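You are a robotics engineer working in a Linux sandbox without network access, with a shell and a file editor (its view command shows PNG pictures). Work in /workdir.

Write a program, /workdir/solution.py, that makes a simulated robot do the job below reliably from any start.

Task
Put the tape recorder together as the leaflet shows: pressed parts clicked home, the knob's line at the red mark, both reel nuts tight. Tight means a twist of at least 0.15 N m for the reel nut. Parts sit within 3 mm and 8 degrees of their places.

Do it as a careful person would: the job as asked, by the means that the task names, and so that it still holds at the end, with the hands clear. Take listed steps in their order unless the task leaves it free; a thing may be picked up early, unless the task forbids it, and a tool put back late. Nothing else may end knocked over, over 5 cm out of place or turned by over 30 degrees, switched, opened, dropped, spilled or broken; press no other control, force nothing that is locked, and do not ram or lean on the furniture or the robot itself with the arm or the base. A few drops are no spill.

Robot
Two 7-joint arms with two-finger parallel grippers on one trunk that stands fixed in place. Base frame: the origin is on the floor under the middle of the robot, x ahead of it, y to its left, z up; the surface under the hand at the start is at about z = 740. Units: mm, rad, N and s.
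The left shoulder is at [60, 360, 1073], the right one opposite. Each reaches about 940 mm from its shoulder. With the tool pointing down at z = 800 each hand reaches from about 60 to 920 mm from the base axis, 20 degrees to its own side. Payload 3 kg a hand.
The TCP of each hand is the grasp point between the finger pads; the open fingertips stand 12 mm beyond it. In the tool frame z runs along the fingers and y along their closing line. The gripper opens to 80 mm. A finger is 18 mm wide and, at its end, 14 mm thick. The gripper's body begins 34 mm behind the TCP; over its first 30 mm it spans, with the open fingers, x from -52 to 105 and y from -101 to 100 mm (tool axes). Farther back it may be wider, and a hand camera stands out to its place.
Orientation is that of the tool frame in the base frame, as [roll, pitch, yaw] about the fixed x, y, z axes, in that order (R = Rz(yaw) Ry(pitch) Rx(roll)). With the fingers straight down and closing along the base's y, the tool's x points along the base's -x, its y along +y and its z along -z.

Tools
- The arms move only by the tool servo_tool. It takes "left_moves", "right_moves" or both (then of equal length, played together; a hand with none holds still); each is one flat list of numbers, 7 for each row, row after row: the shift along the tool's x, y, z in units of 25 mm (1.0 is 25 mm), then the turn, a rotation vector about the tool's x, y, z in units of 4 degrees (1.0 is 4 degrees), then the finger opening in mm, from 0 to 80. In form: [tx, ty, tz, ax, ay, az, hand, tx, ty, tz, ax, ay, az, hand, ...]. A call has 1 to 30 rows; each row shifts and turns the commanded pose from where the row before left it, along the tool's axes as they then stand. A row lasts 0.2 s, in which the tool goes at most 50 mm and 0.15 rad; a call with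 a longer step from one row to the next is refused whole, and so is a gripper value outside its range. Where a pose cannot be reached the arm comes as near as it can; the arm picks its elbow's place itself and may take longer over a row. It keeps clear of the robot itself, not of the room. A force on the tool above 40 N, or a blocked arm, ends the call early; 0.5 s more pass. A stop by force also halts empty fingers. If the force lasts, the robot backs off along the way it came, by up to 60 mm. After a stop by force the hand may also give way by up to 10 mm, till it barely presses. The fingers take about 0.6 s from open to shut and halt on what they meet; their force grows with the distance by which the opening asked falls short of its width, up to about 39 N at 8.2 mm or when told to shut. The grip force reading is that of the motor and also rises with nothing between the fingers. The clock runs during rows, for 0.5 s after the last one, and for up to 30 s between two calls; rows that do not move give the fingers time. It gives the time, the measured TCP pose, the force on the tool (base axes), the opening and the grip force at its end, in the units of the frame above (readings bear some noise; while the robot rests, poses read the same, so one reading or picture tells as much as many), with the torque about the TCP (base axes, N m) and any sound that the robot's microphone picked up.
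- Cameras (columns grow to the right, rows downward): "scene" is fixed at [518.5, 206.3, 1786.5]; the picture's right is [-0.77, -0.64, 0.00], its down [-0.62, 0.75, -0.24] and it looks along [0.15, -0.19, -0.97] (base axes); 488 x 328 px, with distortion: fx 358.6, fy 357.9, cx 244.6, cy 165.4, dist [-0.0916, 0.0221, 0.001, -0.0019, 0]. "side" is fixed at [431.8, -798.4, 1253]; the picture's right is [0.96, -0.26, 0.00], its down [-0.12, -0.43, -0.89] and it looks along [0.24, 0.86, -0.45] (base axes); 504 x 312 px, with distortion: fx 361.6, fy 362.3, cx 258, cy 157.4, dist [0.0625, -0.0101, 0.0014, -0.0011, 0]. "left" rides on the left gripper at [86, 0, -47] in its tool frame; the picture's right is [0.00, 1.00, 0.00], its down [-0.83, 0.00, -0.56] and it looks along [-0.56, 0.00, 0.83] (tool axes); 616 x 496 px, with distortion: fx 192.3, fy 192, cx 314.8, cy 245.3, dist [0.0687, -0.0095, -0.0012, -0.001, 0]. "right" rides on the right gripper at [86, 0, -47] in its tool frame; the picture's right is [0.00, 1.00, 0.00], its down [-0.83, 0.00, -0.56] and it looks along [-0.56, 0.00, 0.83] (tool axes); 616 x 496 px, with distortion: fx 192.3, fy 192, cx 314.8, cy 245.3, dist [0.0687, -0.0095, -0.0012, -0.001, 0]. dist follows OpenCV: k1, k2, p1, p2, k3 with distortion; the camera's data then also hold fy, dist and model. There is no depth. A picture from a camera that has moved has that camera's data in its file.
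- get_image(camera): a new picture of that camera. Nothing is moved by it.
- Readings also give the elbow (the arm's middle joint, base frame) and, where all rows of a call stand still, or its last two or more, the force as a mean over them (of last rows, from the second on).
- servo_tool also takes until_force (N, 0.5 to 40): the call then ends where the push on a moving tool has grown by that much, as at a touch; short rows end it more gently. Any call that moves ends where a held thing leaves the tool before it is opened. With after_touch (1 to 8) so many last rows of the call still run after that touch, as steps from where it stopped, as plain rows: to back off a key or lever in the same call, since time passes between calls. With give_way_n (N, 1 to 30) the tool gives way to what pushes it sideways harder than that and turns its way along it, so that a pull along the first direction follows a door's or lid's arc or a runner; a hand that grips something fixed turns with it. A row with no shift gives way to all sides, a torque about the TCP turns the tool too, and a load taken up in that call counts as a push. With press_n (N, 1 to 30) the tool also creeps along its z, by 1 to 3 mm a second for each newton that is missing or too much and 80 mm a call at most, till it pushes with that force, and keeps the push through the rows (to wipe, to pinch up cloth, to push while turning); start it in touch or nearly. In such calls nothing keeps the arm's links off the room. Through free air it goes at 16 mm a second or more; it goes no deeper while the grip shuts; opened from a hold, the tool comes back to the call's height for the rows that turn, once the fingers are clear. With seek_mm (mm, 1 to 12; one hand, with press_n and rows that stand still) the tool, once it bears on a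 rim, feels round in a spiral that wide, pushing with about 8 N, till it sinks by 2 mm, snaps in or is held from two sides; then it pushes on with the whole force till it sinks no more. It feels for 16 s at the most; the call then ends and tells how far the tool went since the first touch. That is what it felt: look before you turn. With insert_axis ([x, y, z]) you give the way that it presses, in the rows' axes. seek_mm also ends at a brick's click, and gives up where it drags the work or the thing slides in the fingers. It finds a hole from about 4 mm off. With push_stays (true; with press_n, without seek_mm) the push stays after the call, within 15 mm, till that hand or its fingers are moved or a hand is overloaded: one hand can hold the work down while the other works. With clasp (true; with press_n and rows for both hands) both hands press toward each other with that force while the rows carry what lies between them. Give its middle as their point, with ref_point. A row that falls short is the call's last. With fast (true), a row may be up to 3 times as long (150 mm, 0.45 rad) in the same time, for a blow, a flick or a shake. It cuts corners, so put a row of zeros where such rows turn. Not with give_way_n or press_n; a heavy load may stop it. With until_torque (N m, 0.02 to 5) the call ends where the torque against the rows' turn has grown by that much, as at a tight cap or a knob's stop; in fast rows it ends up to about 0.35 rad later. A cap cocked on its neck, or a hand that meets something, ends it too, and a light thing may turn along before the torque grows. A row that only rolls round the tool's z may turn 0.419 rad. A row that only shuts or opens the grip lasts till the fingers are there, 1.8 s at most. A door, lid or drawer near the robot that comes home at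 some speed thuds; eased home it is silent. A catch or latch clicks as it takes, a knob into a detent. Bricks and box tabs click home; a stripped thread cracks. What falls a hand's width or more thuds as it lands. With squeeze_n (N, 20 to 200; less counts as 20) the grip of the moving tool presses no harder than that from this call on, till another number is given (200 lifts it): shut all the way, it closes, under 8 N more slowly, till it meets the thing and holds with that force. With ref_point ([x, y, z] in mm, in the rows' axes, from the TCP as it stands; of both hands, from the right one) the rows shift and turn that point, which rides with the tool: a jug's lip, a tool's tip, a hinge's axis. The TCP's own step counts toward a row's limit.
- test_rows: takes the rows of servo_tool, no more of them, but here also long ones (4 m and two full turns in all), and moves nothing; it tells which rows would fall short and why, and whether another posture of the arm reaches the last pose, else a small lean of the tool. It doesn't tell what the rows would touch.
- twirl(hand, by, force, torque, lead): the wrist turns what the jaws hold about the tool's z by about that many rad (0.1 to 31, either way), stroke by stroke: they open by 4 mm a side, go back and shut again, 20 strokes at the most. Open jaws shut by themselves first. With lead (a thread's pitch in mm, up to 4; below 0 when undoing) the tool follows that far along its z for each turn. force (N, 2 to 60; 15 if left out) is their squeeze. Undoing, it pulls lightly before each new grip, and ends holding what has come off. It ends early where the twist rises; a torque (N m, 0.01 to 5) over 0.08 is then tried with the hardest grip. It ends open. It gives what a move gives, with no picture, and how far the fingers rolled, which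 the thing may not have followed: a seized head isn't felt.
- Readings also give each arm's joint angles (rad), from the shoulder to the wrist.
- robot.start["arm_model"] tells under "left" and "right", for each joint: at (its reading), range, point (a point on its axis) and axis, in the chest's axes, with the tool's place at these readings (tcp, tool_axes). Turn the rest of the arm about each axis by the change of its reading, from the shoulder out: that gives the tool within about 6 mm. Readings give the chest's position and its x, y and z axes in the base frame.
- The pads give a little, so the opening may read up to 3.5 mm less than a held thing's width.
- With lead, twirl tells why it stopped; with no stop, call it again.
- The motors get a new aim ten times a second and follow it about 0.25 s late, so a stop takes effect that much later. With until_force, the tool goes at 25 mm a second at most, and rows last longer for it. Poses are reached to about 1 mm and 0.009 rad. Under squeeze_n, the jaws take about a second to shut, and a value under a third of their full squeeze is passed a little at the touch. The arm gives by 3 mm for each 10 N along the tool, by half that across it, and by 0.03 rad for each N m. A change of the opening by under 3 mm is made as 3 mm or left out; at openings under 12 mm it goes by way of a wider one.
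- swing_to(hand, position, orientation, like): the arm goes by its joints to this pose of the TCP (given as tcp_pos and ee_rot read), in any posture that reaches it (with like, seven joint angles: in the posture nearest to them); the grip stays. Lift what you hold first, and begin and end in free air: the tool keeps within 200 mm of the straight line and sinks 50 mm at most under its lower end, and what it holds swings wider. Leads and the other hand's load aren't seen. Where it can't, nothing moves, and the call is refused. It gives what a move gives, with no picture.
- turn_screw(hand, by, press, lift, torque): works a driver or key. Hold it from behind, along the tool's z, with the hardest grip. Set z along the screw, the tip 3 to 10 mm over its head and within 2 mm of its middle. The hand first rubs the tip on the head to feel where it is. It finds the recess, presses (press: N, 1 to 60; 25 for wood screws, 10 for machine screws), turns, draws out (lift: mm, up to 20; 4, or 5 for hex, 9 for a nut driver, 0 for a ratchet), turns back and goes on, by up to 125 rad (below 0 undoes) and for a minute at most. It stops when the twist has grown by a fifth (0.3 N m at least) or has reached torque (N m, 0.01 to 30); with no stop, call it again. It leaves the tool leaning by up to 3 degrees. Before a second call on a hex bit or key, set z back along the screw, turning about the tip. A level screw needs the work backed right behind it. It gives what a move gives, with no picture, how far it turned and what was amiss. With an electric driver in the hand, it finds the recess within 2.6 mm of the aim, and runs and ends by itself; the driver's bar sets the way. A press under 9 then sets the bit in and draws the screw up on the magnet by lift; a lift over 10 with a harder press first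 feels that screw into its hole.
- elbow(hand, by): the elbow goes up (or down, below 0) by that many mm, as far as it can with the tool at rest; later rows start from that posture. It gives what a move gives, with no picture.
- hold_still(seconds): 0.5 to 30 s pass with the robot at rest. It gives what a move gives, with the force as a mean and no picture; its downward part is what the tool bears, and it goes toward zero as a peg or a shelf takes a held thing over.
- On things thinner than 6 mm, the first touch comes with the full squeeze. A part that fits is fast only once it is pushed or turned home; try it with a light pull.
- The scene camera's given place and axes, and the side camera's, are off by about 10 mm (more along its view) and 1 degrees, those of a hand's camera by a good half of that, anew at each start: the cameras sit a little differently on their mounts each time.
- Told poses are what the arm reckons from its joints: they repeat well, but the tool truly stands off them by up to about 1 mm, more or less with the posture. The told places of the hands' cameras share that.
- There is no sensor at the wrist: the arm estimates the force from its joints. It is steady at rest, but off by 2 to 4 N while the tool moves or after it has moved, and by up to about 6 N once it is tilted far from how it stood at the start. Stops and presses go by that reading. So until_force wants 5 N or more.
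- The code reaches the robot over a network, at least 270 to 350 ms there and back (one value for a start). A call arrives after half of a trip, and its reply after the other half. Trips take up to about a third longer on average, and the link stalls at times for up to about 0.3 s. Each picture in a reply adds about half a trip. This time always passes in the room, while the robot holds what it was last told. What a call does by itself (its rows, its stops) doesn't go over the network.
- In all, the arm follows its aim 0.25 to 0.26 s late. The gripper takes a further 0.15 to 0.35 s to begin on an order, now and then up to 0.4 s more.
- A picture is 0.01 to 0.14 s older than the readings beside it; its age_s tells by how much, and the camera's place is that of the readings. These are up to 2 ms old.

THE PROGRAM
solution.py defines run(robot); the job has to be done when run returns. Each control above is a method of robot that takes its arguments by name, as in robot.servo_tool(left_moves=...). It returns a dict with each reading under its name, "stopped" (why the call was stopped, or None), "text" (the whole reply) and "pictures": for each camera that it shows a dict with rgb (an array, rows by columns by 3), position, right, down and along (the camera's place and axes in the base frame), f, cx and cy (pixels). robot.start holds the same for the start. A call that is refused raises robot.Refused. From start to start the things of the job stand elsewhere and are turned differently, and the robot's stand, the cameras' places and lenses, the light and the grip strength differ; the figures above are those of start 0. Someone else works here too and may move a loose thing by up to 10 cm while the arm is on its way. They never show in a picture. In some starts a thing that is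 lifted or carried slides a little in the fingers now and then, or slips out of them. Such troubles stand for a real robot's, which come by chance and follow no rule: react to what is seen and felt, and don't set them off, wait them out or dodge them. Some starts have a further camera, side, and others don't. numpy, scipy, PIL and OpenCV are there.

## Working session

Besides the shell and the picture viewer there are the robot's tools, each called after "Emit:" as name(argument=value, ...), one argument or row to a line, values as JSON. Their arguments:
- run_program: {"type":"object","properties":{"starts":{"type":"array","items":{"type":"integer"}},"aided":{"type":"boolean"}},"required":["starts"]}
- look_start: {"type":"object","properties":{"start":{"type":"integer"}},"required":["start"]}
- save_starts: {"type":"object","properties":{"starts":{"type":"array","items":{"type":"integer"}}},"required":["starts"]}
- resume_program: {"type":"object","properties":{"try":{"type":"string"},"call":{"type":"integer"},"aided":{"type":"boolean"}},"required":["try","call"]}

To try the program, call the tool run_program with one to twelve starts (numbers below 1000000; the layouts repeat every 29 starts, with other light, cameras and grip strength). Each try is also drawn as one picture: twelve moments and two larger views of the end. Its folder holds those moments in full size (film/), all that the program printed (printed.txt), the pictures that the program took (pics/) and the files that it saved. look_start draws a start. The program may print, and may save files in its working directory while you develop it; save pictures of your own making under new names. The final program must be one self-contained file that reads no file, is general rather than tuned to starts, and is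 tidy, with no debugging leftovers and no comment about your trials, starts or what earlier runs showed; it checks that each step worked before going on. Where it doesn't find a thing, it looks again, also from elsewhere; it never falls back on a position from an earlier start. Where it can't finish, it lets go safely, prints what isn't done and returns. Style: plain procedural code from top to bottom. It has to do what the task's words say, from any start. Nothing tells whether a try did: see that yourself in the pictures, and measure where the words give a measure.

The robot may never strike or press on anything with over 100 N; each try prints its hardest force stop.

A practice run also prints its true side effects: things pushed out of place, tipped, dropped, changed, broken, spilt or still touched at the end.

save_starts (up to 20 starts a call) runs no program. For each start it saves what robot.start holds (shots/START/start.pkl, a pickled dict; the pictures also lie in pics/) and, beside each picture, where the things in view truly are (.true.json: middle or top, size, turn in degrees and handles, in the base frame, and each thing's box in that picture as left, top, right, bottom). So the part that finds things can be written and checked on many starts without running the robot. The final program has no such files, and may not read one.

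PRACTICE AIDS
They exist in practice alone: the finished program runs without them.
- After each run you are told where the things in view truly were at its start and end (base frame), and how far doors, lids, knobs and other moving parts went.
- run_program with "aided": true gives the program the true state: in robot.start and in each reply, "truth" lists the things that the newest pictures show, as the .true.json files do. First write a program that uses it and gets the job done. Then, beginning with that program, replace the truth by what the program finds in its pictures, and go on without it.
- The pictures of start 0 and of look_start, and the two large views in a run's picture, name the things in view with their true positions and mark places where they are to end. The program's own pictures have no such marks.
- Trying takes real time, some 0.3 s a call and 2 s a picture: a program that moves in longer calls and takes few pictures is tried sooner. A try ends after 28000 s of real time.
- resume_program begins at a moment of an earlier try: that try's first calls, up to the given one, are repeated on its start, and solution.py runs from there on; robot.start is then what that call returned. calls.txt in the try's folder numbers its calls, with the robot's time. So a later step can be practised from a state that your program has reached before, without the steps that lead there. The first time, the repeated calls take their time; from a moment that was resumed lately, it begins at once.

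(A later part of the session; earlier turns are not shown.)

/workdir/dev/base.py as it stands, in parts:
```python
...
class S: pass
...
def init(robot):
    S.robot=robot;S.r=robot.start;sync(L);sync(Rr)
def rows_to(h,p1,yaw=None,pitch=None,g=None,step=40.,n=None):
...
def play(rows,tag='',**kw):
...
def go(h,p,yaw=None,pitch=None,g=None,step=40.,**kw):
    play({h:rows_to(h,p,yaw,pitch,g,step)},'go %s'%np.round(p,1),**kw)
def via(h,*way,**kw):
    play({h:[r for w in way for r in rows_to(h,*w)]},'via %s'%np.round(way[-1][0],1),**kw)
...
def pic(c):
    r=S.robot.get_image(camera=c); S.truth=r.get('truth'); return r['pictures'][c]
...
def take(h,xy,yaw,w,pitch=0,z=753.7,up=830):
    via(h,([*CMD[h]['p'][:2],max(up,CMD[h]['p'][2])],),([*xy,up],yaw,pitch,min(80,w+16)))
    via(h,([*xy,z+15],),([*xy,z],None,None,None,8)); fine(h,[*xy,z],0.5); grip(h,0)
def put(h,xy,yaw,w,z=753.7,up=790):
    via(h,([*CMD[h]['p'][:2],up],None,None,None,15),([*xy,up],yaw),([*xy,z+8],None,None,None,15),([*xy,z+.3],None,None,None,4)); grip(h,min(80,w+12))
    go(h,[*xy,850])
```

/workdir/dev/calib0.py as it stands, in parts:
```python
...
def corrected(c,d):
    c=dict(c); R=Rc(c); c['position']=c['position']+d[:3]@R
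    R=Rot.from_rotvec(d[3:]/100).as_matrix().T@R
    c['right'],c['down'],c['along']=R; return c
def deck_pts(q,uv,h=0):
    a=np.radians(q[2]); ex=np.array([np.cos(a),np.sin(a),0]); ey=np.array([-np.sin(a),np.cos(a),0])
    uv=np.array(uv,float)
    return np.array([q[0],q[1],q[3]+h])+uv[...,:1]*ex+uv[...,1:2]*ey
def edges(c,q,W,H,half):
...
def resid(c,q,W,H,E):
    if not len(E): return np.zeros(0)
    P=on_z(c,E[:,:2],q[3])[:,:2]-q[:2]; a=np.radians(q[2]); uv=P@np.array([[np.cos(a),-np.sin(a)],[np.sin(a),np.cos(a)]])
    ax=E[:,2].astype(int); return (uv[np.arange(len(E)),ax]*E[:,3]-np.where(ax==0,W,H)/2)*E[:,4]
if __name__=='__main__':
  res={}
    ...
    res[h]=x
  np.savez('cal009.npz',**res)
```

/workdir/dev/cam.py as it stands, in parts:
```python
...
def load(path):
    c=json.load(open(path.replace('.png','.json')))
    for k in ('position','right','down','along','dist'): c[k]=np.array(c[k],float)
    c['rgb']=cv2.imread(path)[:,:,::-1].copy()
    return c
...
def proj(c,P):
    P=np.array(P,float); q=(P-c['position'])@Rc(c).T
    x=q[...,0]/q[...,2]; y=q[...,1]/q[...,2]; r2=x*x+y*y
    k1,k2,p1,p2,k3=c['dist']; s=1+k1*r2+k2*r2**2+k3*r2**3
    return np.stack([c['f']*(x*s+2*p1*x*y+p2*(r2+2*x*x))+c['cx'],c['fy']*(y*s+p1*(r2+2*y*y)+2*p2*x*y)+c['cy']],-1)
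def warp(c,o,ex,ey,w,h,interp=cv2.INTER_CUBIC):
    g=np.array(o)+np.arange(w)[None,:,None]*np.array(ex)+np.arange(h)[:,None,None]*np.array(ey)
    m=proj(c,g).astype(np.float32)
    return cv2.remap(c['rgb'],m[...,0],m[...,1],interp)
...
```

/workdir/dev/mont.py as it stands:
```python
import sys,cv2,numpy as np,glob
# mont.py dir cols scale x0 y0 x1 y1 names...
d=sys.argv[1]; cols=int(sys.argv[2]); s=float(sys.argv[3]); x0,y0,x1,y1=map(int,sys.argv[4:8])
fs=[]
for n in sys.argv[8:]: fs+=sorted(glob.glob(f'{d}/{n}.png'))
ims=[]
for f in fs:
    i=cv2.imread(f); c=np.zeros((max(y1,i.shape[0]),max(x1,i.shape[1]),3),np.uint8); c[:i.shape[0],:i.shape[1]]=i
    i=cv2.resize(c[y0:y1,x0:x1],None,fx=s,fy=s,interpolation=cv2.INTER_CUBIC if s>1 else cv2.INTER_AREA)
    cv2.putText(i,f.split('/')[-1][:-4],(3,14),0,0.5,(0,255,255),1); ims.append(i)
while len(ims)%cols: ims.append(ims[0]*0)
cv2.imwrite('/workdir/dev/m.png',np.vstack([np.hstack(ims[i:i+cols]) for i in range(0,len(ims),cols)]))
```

```bash
cd /workdir/dev; python3 - <<'E'
from cam import *
import glob,re,pickle
from scipy.spatial.transform import Rotation as Rot
np.set_printoptions(suppress=True,linewidth=200)
D='../runs/009_start0/'
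lines=[l for l in open(D+'printed.txt')]
for h in ('left','right'):
    cs=[load(f) for f in sorted(glob.glob(D+f'pics/*_{h}.png'))[1:]]
    gl=[l for l in lines if l.startswith('go') and f'] {h[0]} t' in l]
    gl=gl[-19:-1] if h=='right' else gl[-20:-2]
    o=[]
    for l,c in zip(gl,cs):
        p=np.array(eval(re.search(r' p (\[.*?\])',l)[1])); R=Rot.from_euler('xyz',eval(re.search(r'rot (\[.*?\])',l)[1])).as_matrix()
        o.append(c['position']-p-R@[86,0,-47.3])
    print(h);print(np.round(np.array(o).T,1))
o=[]
for s in range(29):
    d=pickle.load(open(f'../shots/{s}/start.pkl','rb'))
    o.append(np.concatenate([d['pictures'][h]['position']-d[h+'_tcp_pos']-Rot.from_euler('xyz',d[h+'_ee_rot']).as_matrix()@[86,0,-47.3] for h in ('left','right')]))
    p=d['pictures']['left']; q=d['pictures']['right']
    if s<8: print(s,p['rgb'].shape,p['f'],p['cx'],p['cy'],p['dist'],q['f'],q['dist'],p['along'])
print(np.round(np.array(o).T,1))
E
```

```text
left
[[-0.1 -0.6 -0.3 -0.1  0.3  0.1  0.3  0.3 -0.1 -0.3 -0.6 -0.2  0.1 -0.  -0.4 -0.1 -0.4 -0.4]
 [ 0.1 -0.1  0.4  0.5  0.2  0.3  0.5  0.1  0.6 -0.3 -0.3  0.1  1.   0.7 -0.2 -0.3  0.6 -0. ]
 [ 0.3  0.2  0.3 -0.2  0.5  0.4  0.2  0.3  0.4 -0.   1.6  0.6 -0.1  0.3  0.2 -0.4  0.   0.3]]
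right
[[ 1.1  0.9  0.8  1.2  0.6  1.5  0.6  1.2  1.1  1.4  1.8  1.8  1.4  1.   1.1  1.2  0.6  0.7]
 [-1.6 -0.6 -1.3 -1.7 -1.1 -1.7 -1.1 -0.8 -1.4 -1.8 -1.1 -1.7 -1.  -1.2 -0.8 -1.  -1.5 -1.4]
 [-0.5  0.  -0.1 -0.6 -0.2 -0.3  0.3 -0.   0.3 -0.5  0.3  0.6 -0.3  0.  -0.2  0.  -0.1 -0.4]]
0 (496, 616, 3) 192.3 314.8 245.3 [ 0.0687 -0.0095 -0.0012 -0.001   0.    ] 192.3 [ 0.0687 -0.0095 -0.0012 -0.001   0.    ] [ 0.5623 -0.0002 -0.8269]
1 (496, 616, 3) 192.3 314.8 245.3 [ 0.0687 -0.0095 -0.0012 -0.001   0.    ] 192.3 [ 0.0687 -0.0095 -0.0012 -0.001   0.    ] [ 0.5626  0.0007 -0.8267]
2 (496, 616, 3) 192.3 314.8 245.3 [ 0.0687 -0.0095 -0.0012 -0.001   0.    ] 192.3 [ 0.0687 -0.0095 -0.0012 -0.001   0.    ] [ 0.561  -0.0008 -0.8278]
3 (496, 616, 3) 192.3 314.8 245.3 [ 0.0687 -0.0095 -0.0012 -0.001   0.    ] 192.3 [ 0.0687 -0.0095 -0.0012 -0.001   0.    ] [ 0.5629  0.0002 -0.8265]
4 (496, 616, 3) 192.3 314.8 245.3 [ 0.0687 -0.0095 -0.0012 -0.001   0.    ] 192.3 [ 0.0687 -0.0095 -0.0012 -0.001   0.    ] [ 0.5611  0.0018 -0.8277]
5 (496, 616, 3) 192.3 314.8 245.3 [ 0.0687 -0.0095 -0.0012 -0.001   0.    ] 192.3 [ 0.0687 -0.0095 -0.0012 -0.001   0.    ] [ 0.5624 -0.0003 -0.8269]
6 (496, 616, 3) 192.3 314.8 245.3 [ 0.0687 -0.0095 -0.0012 -0.001   0.    ] 192.3 [ 0.0687 -0.0095 -0.0012 -0.001   0.    ] [ 0.5644 -0.0016 -0.8255]
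7 (496, 616, 3) 192.3 314.8 245.3 [ 0.0687 -0.0095 -0.0012 -0.001   0.    ] 192.3 [ 0.0687 -0.0095 -0.0012 -0.001   0.    ] [ 0.5618  0.0009 -0.8273]
[[-0.  -0.1  0.8 -0.2  0.5 -0.   0.8 -0.3  0.5  0.1  0.5  0.1  0.2 -0.1 -0.   0.7  0.7 -0.5  0.6  0.3 -0.2  0.8  0.8  0.4  0.5 -0.1  0.6  0.4  0.5]
 [ 0.1  0.   0.3  0.1 -0.1 -0.3  0.3 -0.2  0.4 -0.1 -0.2  0.  -0.2 -0.4  0.  -0.4  0.   0.3  0.2  0.   0.4  0.4 -0.   0.4  0.5 -0.3  0.2  0.3 -0.2]
 [ 0.2  0.2 -0.3  0.1  0.4  0.1  0.3  0.1  0.1  0.3  0.2  0.1  0.1  0.6  0.3  0.2  0.3  0.4  0.2  0.2  0.2  0.2  0.   0.3  0.6  0.1  0.2  0.1 -0.1]
 [ 1.4  0.6  0.1  2.1 -0.4 -0.8 -0.9  1.7  0.9  1.6 -1.   1.4 -3.1  0.6  1.5 -1.6 -1.1  2.3 -1.1  0.5  2.4 -1.  -1.8 -0.9 -0.3  1.8 -1.4 -1.  -1.3]
 [-1.1  1.4 -1.4  0.3 -1.1  1.1 -1.5  0.5 -1.4  1.2  1.1  0.8  2.1  1.9 -0.1 -0.4 -0.7  0.5 -0.9 -1.3 -0.7 -1.4 -0.5 -1.  -2.   1.4 -1.  -1.5 -0.3]
 [-0.1  0.   0.   0.   0.2 -0.1 -0.1 -0.2 -0.1 -0.1  0.  -0.1 -2.3 -0.2 -0.1  0.   0.3 -0.3 -0.1  0.1  0.  -0.1  0.1 -0.2  0.   0.1  0.1 -0.1  0.1]]
```

```bash
cd /workdir/dev; cat > feat.py <<'E'
from calib0 import *
np.set_printoptions(suppress=True,linewidth=200)
cal=np.load('cal009.npz')
V=[]
for h in ('left','right'):
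    for f in sorted(glob.glob(D+f'pics/*_{h}.png'))[1:]:
        c=corrected(load(f),cal[h][:6]); q=cal[h][6:10].copy()
        E=edges(c,q,280.2,210.2,2)
        q+=least_squares(lambda d:np.r_[resid(c,q+d,280.2,210.2,E),d*[1,1,3,3]],np.zeros(4),loss='cauchy',f_scale=.4).x
        V.append((c,q))
def visible(c,P):
    if (P-c['position'])@c['along']<20: return False
    u,v=proj(c,P); return 25<u<590 and 25<v<(300 if abs(u-315)>50 else 400)
def side(uv,H,n=6,s=0.125,half=10):
    out=[]
    cand=[]
    for c,q in V:
        P=deck_pts(q,uv); d=P-c['position']
        if visible(c,P) and visible(c,P+[0,0,H]) and np.hypot(*d[:2])>0.6*abs(d[2]): cand.append((np.linalg.norm(d),len(cand),c,q))
    for dist,_,c,q in sorted(cand)[:n]:
        P=deck_pts(q,uv); d=P-c['position']; d[2]=0; d/=np.linalg.norm(d); r=np.array([d[1],-d[0],0])
        w=int(2*half/s); hh=int(46/s)
        i=warp(c,P-r*half+[0,0,40],r*s,[0,0,-s],w,hh); i=(i*(150/np.median(i))).clip(0,255).astype(np.uint8).copy()
        cv2.line(i,(w//2,0),(w//2,hh),(0,255,0),1)
        for z in range(0,40,5): cv2.line(i,(0,int((40-z)/s)),(20 if z%10 else 40,int((40-z)/s)),(255,255,0),1)
        cv2.putText(i,'%d'%((np.degrees(np.arctan2(r[1],r[0]))-q[2])%360),(3,14),0,0.5,(0,255,255),1)
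        out.append(i)
    while len(out)<n: out.append(np.zeros((int(46/s),int(2*half/s),3),np.uint8))
    return np.hstack(out)
if __name__=='__main__':
    s=0.2; acc=[]
    for c,q in V:
        a=np.radians(q[2]); ex=np.array([np.cos(a),np.sin(a),0]); ey=np.array([-np.sin(a),np.cos(a),0])
        o=deck_pts(q,[-145,110]); i=warp(c,o,ex*s,-ey*s,1450,1100).astype(np.float32)
        g=o+np.arange(1450)[None,:,None]*ex*s-np.arange(1100)[:,None,None]*ey*s; m=proj(c,g); ok=((g-c['position'])@c['along']>30)&(m[...,0]>5)&(m[...,0]<610)&(m[...,1]>5)&(m[...,1]<305)&(np.linalg.norm(g-c['position'],axis=2)<240)
        gr=i.mean(2); gr=gr/np.maximum(cv2.resize(cv2.medianBlur(cv2.resize(gr,(145,110)).astype(np.uint8),15),(1450,1100)),1)*150
        acc.append(np.where(ok,gr,np.nan).astype(np.float16))
    i=np.nan_to_num(np.concatenate([np.nanmedian(np.array([a[k:k+100] for a in acc],np.float32),0) for k in range(0,1100,100)])).clip(0,255).astype(np.uint8)
    i=cv2.cvtColor(i,cv2.COLOR_GRAY2BGR)
    for u in range(-140,141,10): cv2.line(i,(int((u+145)/s),0),(int((u+145)/s),25 if u%50 else 50),(0,255,0),1)
    cv2.imwrite('m.png',i)
E
python3 feat.py 2>/dev/null
```

```text
(no output)
```

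View /workdir/dev/m.png

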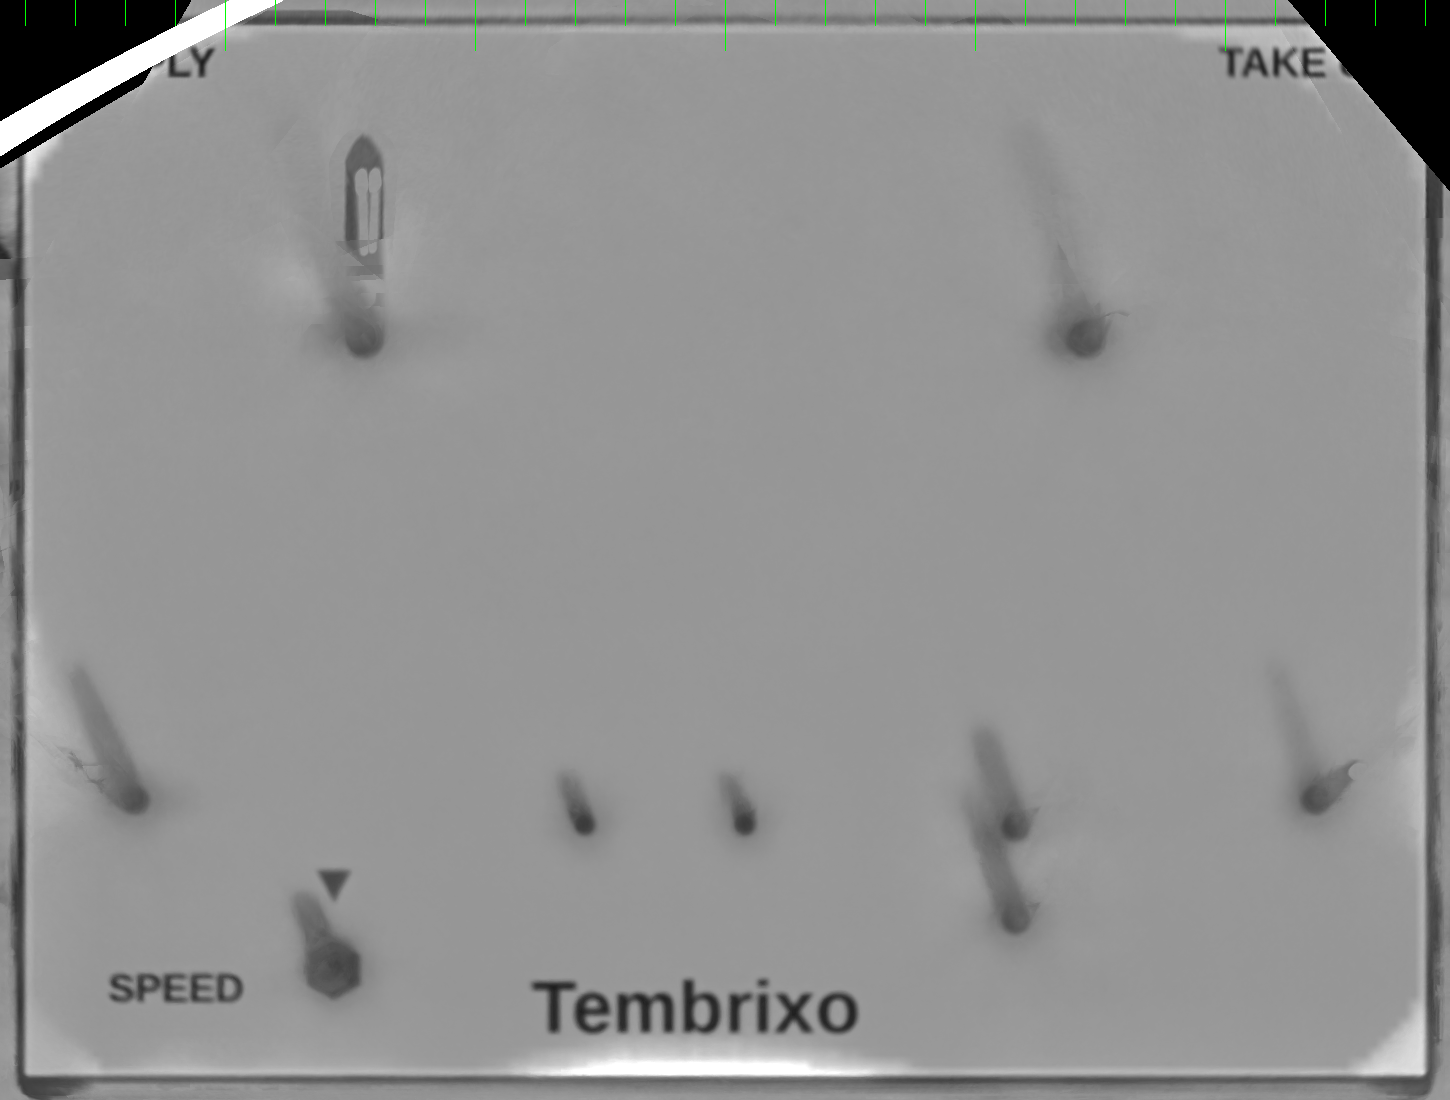

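```bash
cd /workdir/dev; python3 -c "
from feat import *
F=[(-72,42),(72,42),(-118,-50),(118,-50),(58,-74),(-78,-84),(-28,-55),(58,-55),(4,-55)]
ims=[side(np.array(f,float),25,3) for f in F]
cv2.imwrite('m.png',np.vstack([np.hstack(ims[i:i+3]) for i in (0,3,6)])[:,:,::-1])
"
```

```text
(no output)
```

View /workdir/dev/m.png

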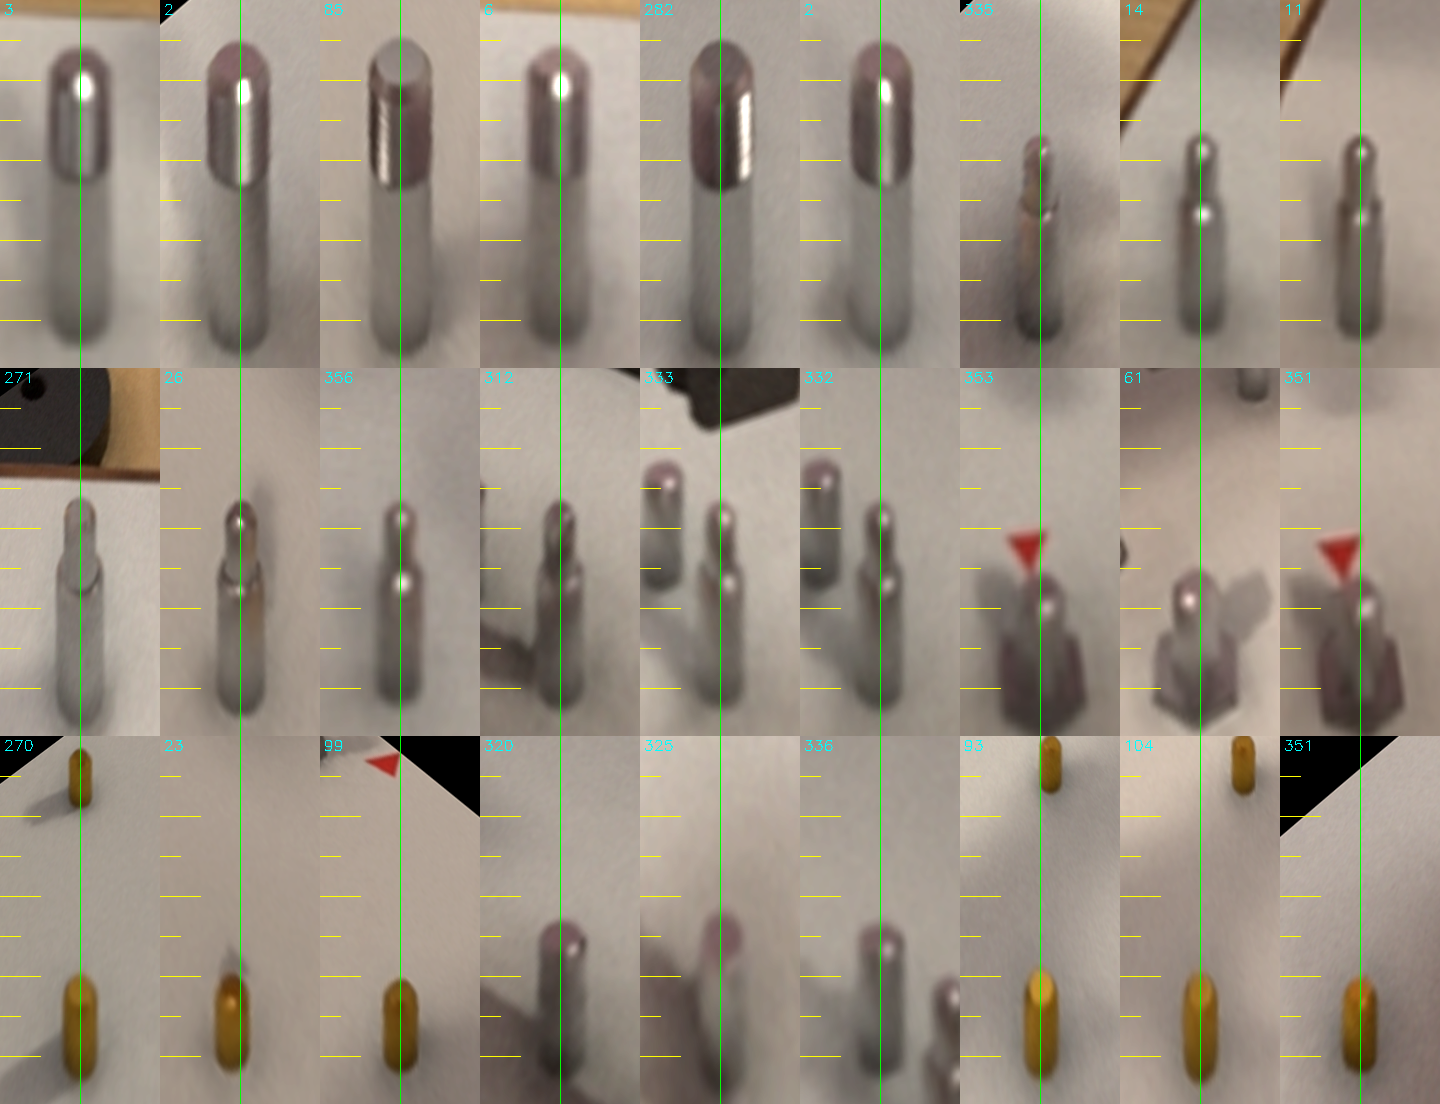

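```bash
cd /workdir; cat dev/base.py > solution.py; cat >> solution.py <<'E'
def run(robot):
    init(robot)
    def inspect(h,xy,yaw,w,z=754):
        o=Rr if h==L else L; s=1 if h==L else -1
        go(o,[620,-300*s,1000],0,0,80)
        take(h,xy,yaw,w,up=900); pic(h)
        via(h,([*xy,930],None,None,None,15),([620,160*s,930],-90*s,80))
        if S.r['stopped']: return
        via(o,([620,-200*s,1000],90*s,56,80),([620,-60*s,1000],))
        go(h,[620,-50*s,955]); pic(o)
        go(h,[620,-50*s,935],None,90); pic(o)
        go(h,[620,-30*s,940],None,50); pic(o)
        play({h:rows_to(h,[620,250*s,930],yaw,0),o:rows_to(o,[620,-250*s,1000])})
        put(h,xy,yaw,w,up=850)
    inspect(L,(651,276),0,48)
    go(L,[620,300,950])
    go(L,[800,255,900],0,0,80); pic(L)
    go(L,[620,300,950])
    inspect(Rr,(600,-280),0,22)
    go(Rr,[780,-277,900],0,0,80)
    go(Rr,[790,-277,860],90,0); pic(Rr)
    go(Rr,[830,-277,800],0,8); pic(Rr)
    go(Rr,[780,-277,765],0,8); pic(Rr)
    go(Rr,[780,-277,900],0,0,80)
E
```

```text
(no output)
```

Emit:
resume_program(
  try="009_start0",
  call=141,
  aided=true,
)

```text
start 0: the program ran to its end; ended at 321 s after 38 calls; force stops 5, the hardest at 44 N; side effects: none; picture: runs/010_start0/film.png
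truly, at the start (base frame, mm): tape recorder middle [866.0, 5.0, 792.0], turned -90.0 degrees; reel platter middle [691.0, -43.0, 745.0], turned -36.0 degrees; full reel middle [833.0, -277.0, 746.0], turned -97.0 degrees; guide roller middle [685.0, 209.0, 747.0], turned 65.0 degrees; reel platter middle [703.0, -215.0, 745.0], turned -100.0 degrees; empty reel middle [804.0, 255.0, 746.0], turned -88.0 degrees; guide roller middle [591.0, 158.0, 747.0], turned -150.0 degrees; pinch roller middle [558.0, 324.0, 747.0], turned -41.0 degrees; reel nut middle [607.0, 220.0, 748.0], turned 66.0 degrees; reel nut middle [581.0, -195.0, 748.0], turned 108.0 degrees; roller cap middle [687.0, -301.0, 746.0], turned -9.0 degrees; roller cap middle [691.0, -346.0, 746.0], turned 77.0 degrees; roller cap middle [710.0, 18.0, 746.0], turned 180.0 degrees; head block middle [691.0, 136.0, 749.0], turned 115.0 degrees; head cover middle [618.0, 30.0, 752.0], turned -6.0 degrees; speed knob middle [582.0, -42.0, 748.0], turned 68.0 degrees
truly, at the end (base frame, mm): tape recorder middle [738.0, 4.0, 792.0], turned -91.0 degrees; reel platter middle [601.0, -44.0, 745.0], turned -46.0 degrees; full reel middle [833.0, -277.0, 746.0], turned -97.0 degrees; guide roller middle [685.0, 209.0, 747.0], turned 65.0 degrees; reel platter middle [703.0, -214.0, 745.0], turned -100.0 degrees; empty reel middle [804.0, 255.0, 746.0], turned -88.0 degrees; guide roller middle [560.0, 240.0, 747.0], turned -150.0 degrees; pinch roller middle [558.0, 324.0, 747.0], turned -41.0 degrees; reel nut middle [607.0, 220.0, 748.0], turned 66.0 degrees; reel nut middle [581.0, -195.0, 748.0], turned 108.0 degrees; roller cap middle [687.0, -301.0, 746.0], turned -9.0 degrees; roller cap middle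 [691.0, -346.0, 746.0], turned 77.0 degrees; roller cap middle [587.0, -330.0, 746.0], turned 179.0 degrees; head block middle [599.0, 305.0, 749.0], turned 52.0 degrees; head cover middle [716.0, 301.0, 752.0], turned -90.0 degrees; speed knob middle [670.0, -264.0, 751.0], turned 140.0 degrees
T [0.16, -0.19, -0.05] w 0.0 28.6
 r t 278.9 p [619.8, -249.6, 999.7] rot [-3.127, 0.979, -1.562] F [1.0, 0.9, -0.6] T [-0.07, 0.27, 0.05] w 79.5 0.0
via [651. 276. 754.] l t 283.0 p [651.7, 278.5, 754.4] rot [3.138, -0.004, -3.137] F [1.3, -1.0, -0.2] T [0.11, -0.1, 0.12] w 0.0 28.5
grip 60 l t 284.6 p [651.7, 278.5, 754.5] rot [3.138, -0.004, -3.137] F [1.3, -1.0, -0.2] T [0.11, -0.1, 0.11] w 60.2 0.1
go [651 276 850] l t 286.1 p [650.9, 278.4, 849.1] rot [3.138, -0.004, -3.137] F [0.2, -0.7, 1.2] T [0.08, -0.11, 0.03] w 60.2 0.0
go [620 300 950] l t 287.6 p [620.2, 302.5, 950.5] rot [3.14, 0.0, -3.137] F [0.9, -1.4, 0.4] T [0.23, -0.19, 0.08] w 60.2 0.1
go [800 255 900] l t 289.5 p [800.6, 257.1, 900.1] rot [3.138, -0.005, -3.137] F [0.7, -1.1, 0.6] T [0.05, -0.16, -0.14] w 80.1 0.0
go [620 300 950] l t 291.9 p [619.9, 302.4, 948.9] rot [3.14, 0.002, -3.136] F [0.9, -1.2, 0.5] T [0.24, -0.01, -0.06] w 80.1 0.0
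go [ 620  300 1000] l t 293.1 p [620.1, 301.9, 999.4] rot [3.138, -0.004, -3.136] F [-0.1, -0.5, -0.2] T [-0.14, -0.31, 0.02] w 80.1 0.0
via [ 600 -280  900] r t 297.0 p [600.3, -279.4, 900.0] rot [-3.14, 0.011, 3.136] F [0.3, -0.9, 1.8] T [0.1, 0.15, 0.09] w 37.8 0.0
via [ 600.  -280.   753.7] r t 299.1 p [601.0, -279.9, 753.9] rot [-3.14, 0.007, 3.14] F [-0.1, -0.4, 1.4] T [-0.07, 0.18, 0.06] w 37.8 0.0
go [ 599.2 -280.1  753.5] r t 300.1 p [600.3, -280.3, 754.0] rot [-3.14, 0.007, 3.14] F [0.1, 0.3, 0.9] T [-0.05, 0.12, 0.02] w 37.8 0.2
grip 0 r t 301.7 p [600.5, -279.9, 753.9] rot [-3.14, 0.007, 3.14] F [0.4, 0.0, 0.7] T [-0.07, 0.15, 0.04] w 20.7 39.0
via [ 620 -160  930] r t 307.0 p [609.4, -228.7, 928.7] rot [-3.137, 0.599, -2.469] F [0.2, 0.6, 1.0] T [-0.11, 0.25, -0.05] w 0.0 30.3 stopped in row 19 (right hand): the held thing left the tool; the commanded pose is now the measured one
go [ 780 -277  900] r t 309.5 p [780.4, -276.9, 899.9] rot [3.14, -0.005, 3.142] F [-0.3, 0.5, 0.2] T [-0.13, 0.12, 0.07] w 79.5 0.0
go [ 790 -277  860] r t 312.8 p [789.8, -277.5, 860.5] rot [-3.139, 0.002, -1.571] F [0.4, 0.1, 0.6] T [-0.02, 0.21, 0.01] w 79.5 0.0
go [ 830 -277  800] r t 316.8 p [830.0, -277.8, 800.3] rot [-3.141, 0.138, 3.138] F [1.2, 1.3, 1.8] T [-0.1, 0.28, -0.11] w 79.5 0.2
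go [ 780 -277  765] r t 318.6 p [779.8, -276.8, 766.0] rot [3.141, 0.141, 3.138] F [-0.8, 0.7, 1.9] T [-0.11, -0.08, 0.02] w 79.5 0.1
go [ 780 -277  900] r t 320.8 p [779.5, -277.9, 899.7] rot [-3.14, 0.002, 3.14] F [-0.1, 1.8, 1.8] T [-0.19, 0.16, -0.02] w 79.5 0.0
```

```bash
cd /workdir; D=$(ls -d runs/* | tail -1); echo $D; grep -E "grip 0|stop|reach|sound|both" $D/printed.txt | cut -c1-300|head -30; ls $D/pics/*.png | xargs -n1 basename | tr '\n' ' '; python3 dev/mont.py $D/pics 4 1.3 170 80 470 400 '*_left' '*_right'
```

```text
runs/010_start0
grip 0 l t 256.2 p [651.3, 276.2, 754.0] rot [3.136, -0.002, -3.14] F [1.8, -1.2, 1.5] T [0.11, -0.07, -0.02] w 0.0 28.8
grip 0 r t 301.7 p [600.5, -279.9, 753.9] rot [-3.14, 0.007, 3.14] F [0.4, 0.0, 0.7] T [-0.07, 0.15, 0.04] w 20.7 39.0
via [ 620 -160  930] r t 307.0 p [609.4, -228.7, 928.7] rot [-3.137, 0.599, -2.469] F [0.2, 0.6, 1.0] T [-0.11, 0.25, -0.05] w 0.0 30.3 stopped in row 19 (right hand): the held thing left the tool; the commanded pose is now the measured one
181_left.png 186_right.png 188_right.png 190_right.png 198_left.png 206_right.png 211_right.png 213_right.png 215_right.png 
```

View /workdir/dev/m.png

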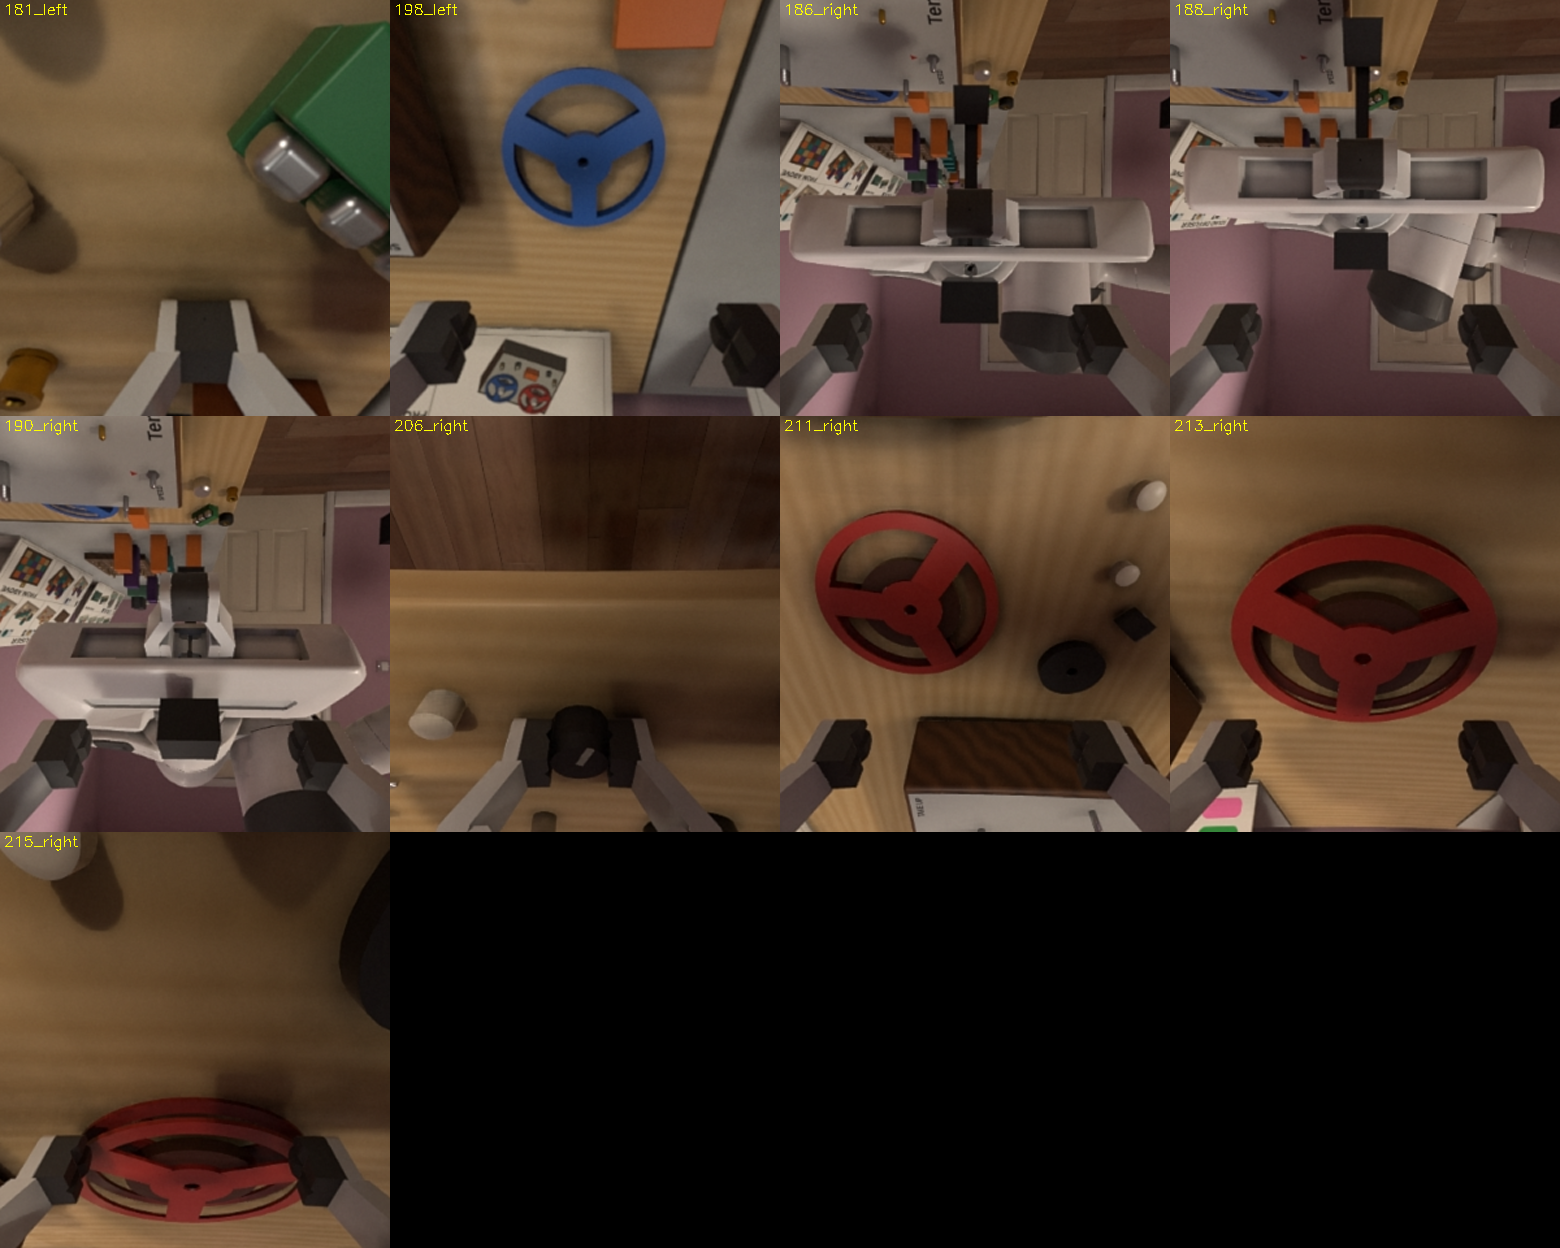

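```bash
cd /workdir; ls . dev runs; cat dev/base.py | sed -n '1,200p' | wc -l; grep -n "l t 25[0-9]" runs/010_start0/printed.txt | cut -c1-200; cat runs/010_start0/calls.txt | sed -n '138,150p'; ls runs/010_start0/film
```

```text
.:
dev
pics
runs
shots
solution.py
start0

dev:
base.py
cal009.npz
calib0.py
cam.py
crops.py
feat.py
m.png
m2.png
mont.py
truthtab.py

runs:
003_start0
004_start0
005_start0
006_start0
007_start0
008_start0
009_start0
010_start0
72
2:via [651 276 900] l t 250.6 p [651.3, 278.1, 899.6] rot [-3.14, -0.004, -3.141] F [-0.2, -1.6, 1.2] T [0.12, -0.14, 0.03] w 63.8 0.0
3:via [651.  276.  753.7] l t 252.7 p [650.9, 277.9, 753.7] rot [3.136, -0.002, -3.14] F [1.6, -1.6, 1.8] T [0.12, -0.14, -0.12] w 63.8 0.1
4:go [651.1 274.5 753.7] l t 253.7 p [650.9, 276.6, 754.1] rot [3.136, -0.002, -3.14] F [2.0, -1.7, 1.8] T [0.16, -0.11, -0.08] w 63.8 0.2
5:go [651.2 274.  753.4] l t 254.7 p [651.3, 276.2, 754.1] rot [3.136, -0.002, -3.14] F [1.7, -1.2, 1.6] T [0.11, -0.08, -0.04] w 63.8 0.0
6:grip 0 l t 256.2 p [651.3, 276.2, 754.0] rot [3.136, -0.002, -3.14] F [1.8, -1.2, 1.5] T [0.11, -0.07, -0.02] w 0.0 28.8
138 236.7 s get_image
139 239.3 s servo_tool
140 239.7 s get_image
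141 246.3 s servo_tool
142 247.8 s servo_tool
143 250.6 s servo_tool
144 252.7 s servo_tool
145 253.7 s servo_tool
146 254.7 s servo_tool
147 256.2 s servo_tool
148 256.6 s get_image
149 263.4 s servo_tool
150 267.9 s servo_tool
00_0s.png
01_17s.png
02_40s.png
03_57s.png
04_74s.png
05_97s.png
06_118s.png
07_153s.png
08_184s.png
09_221s.png
10_279s.png
11_321s.png
```

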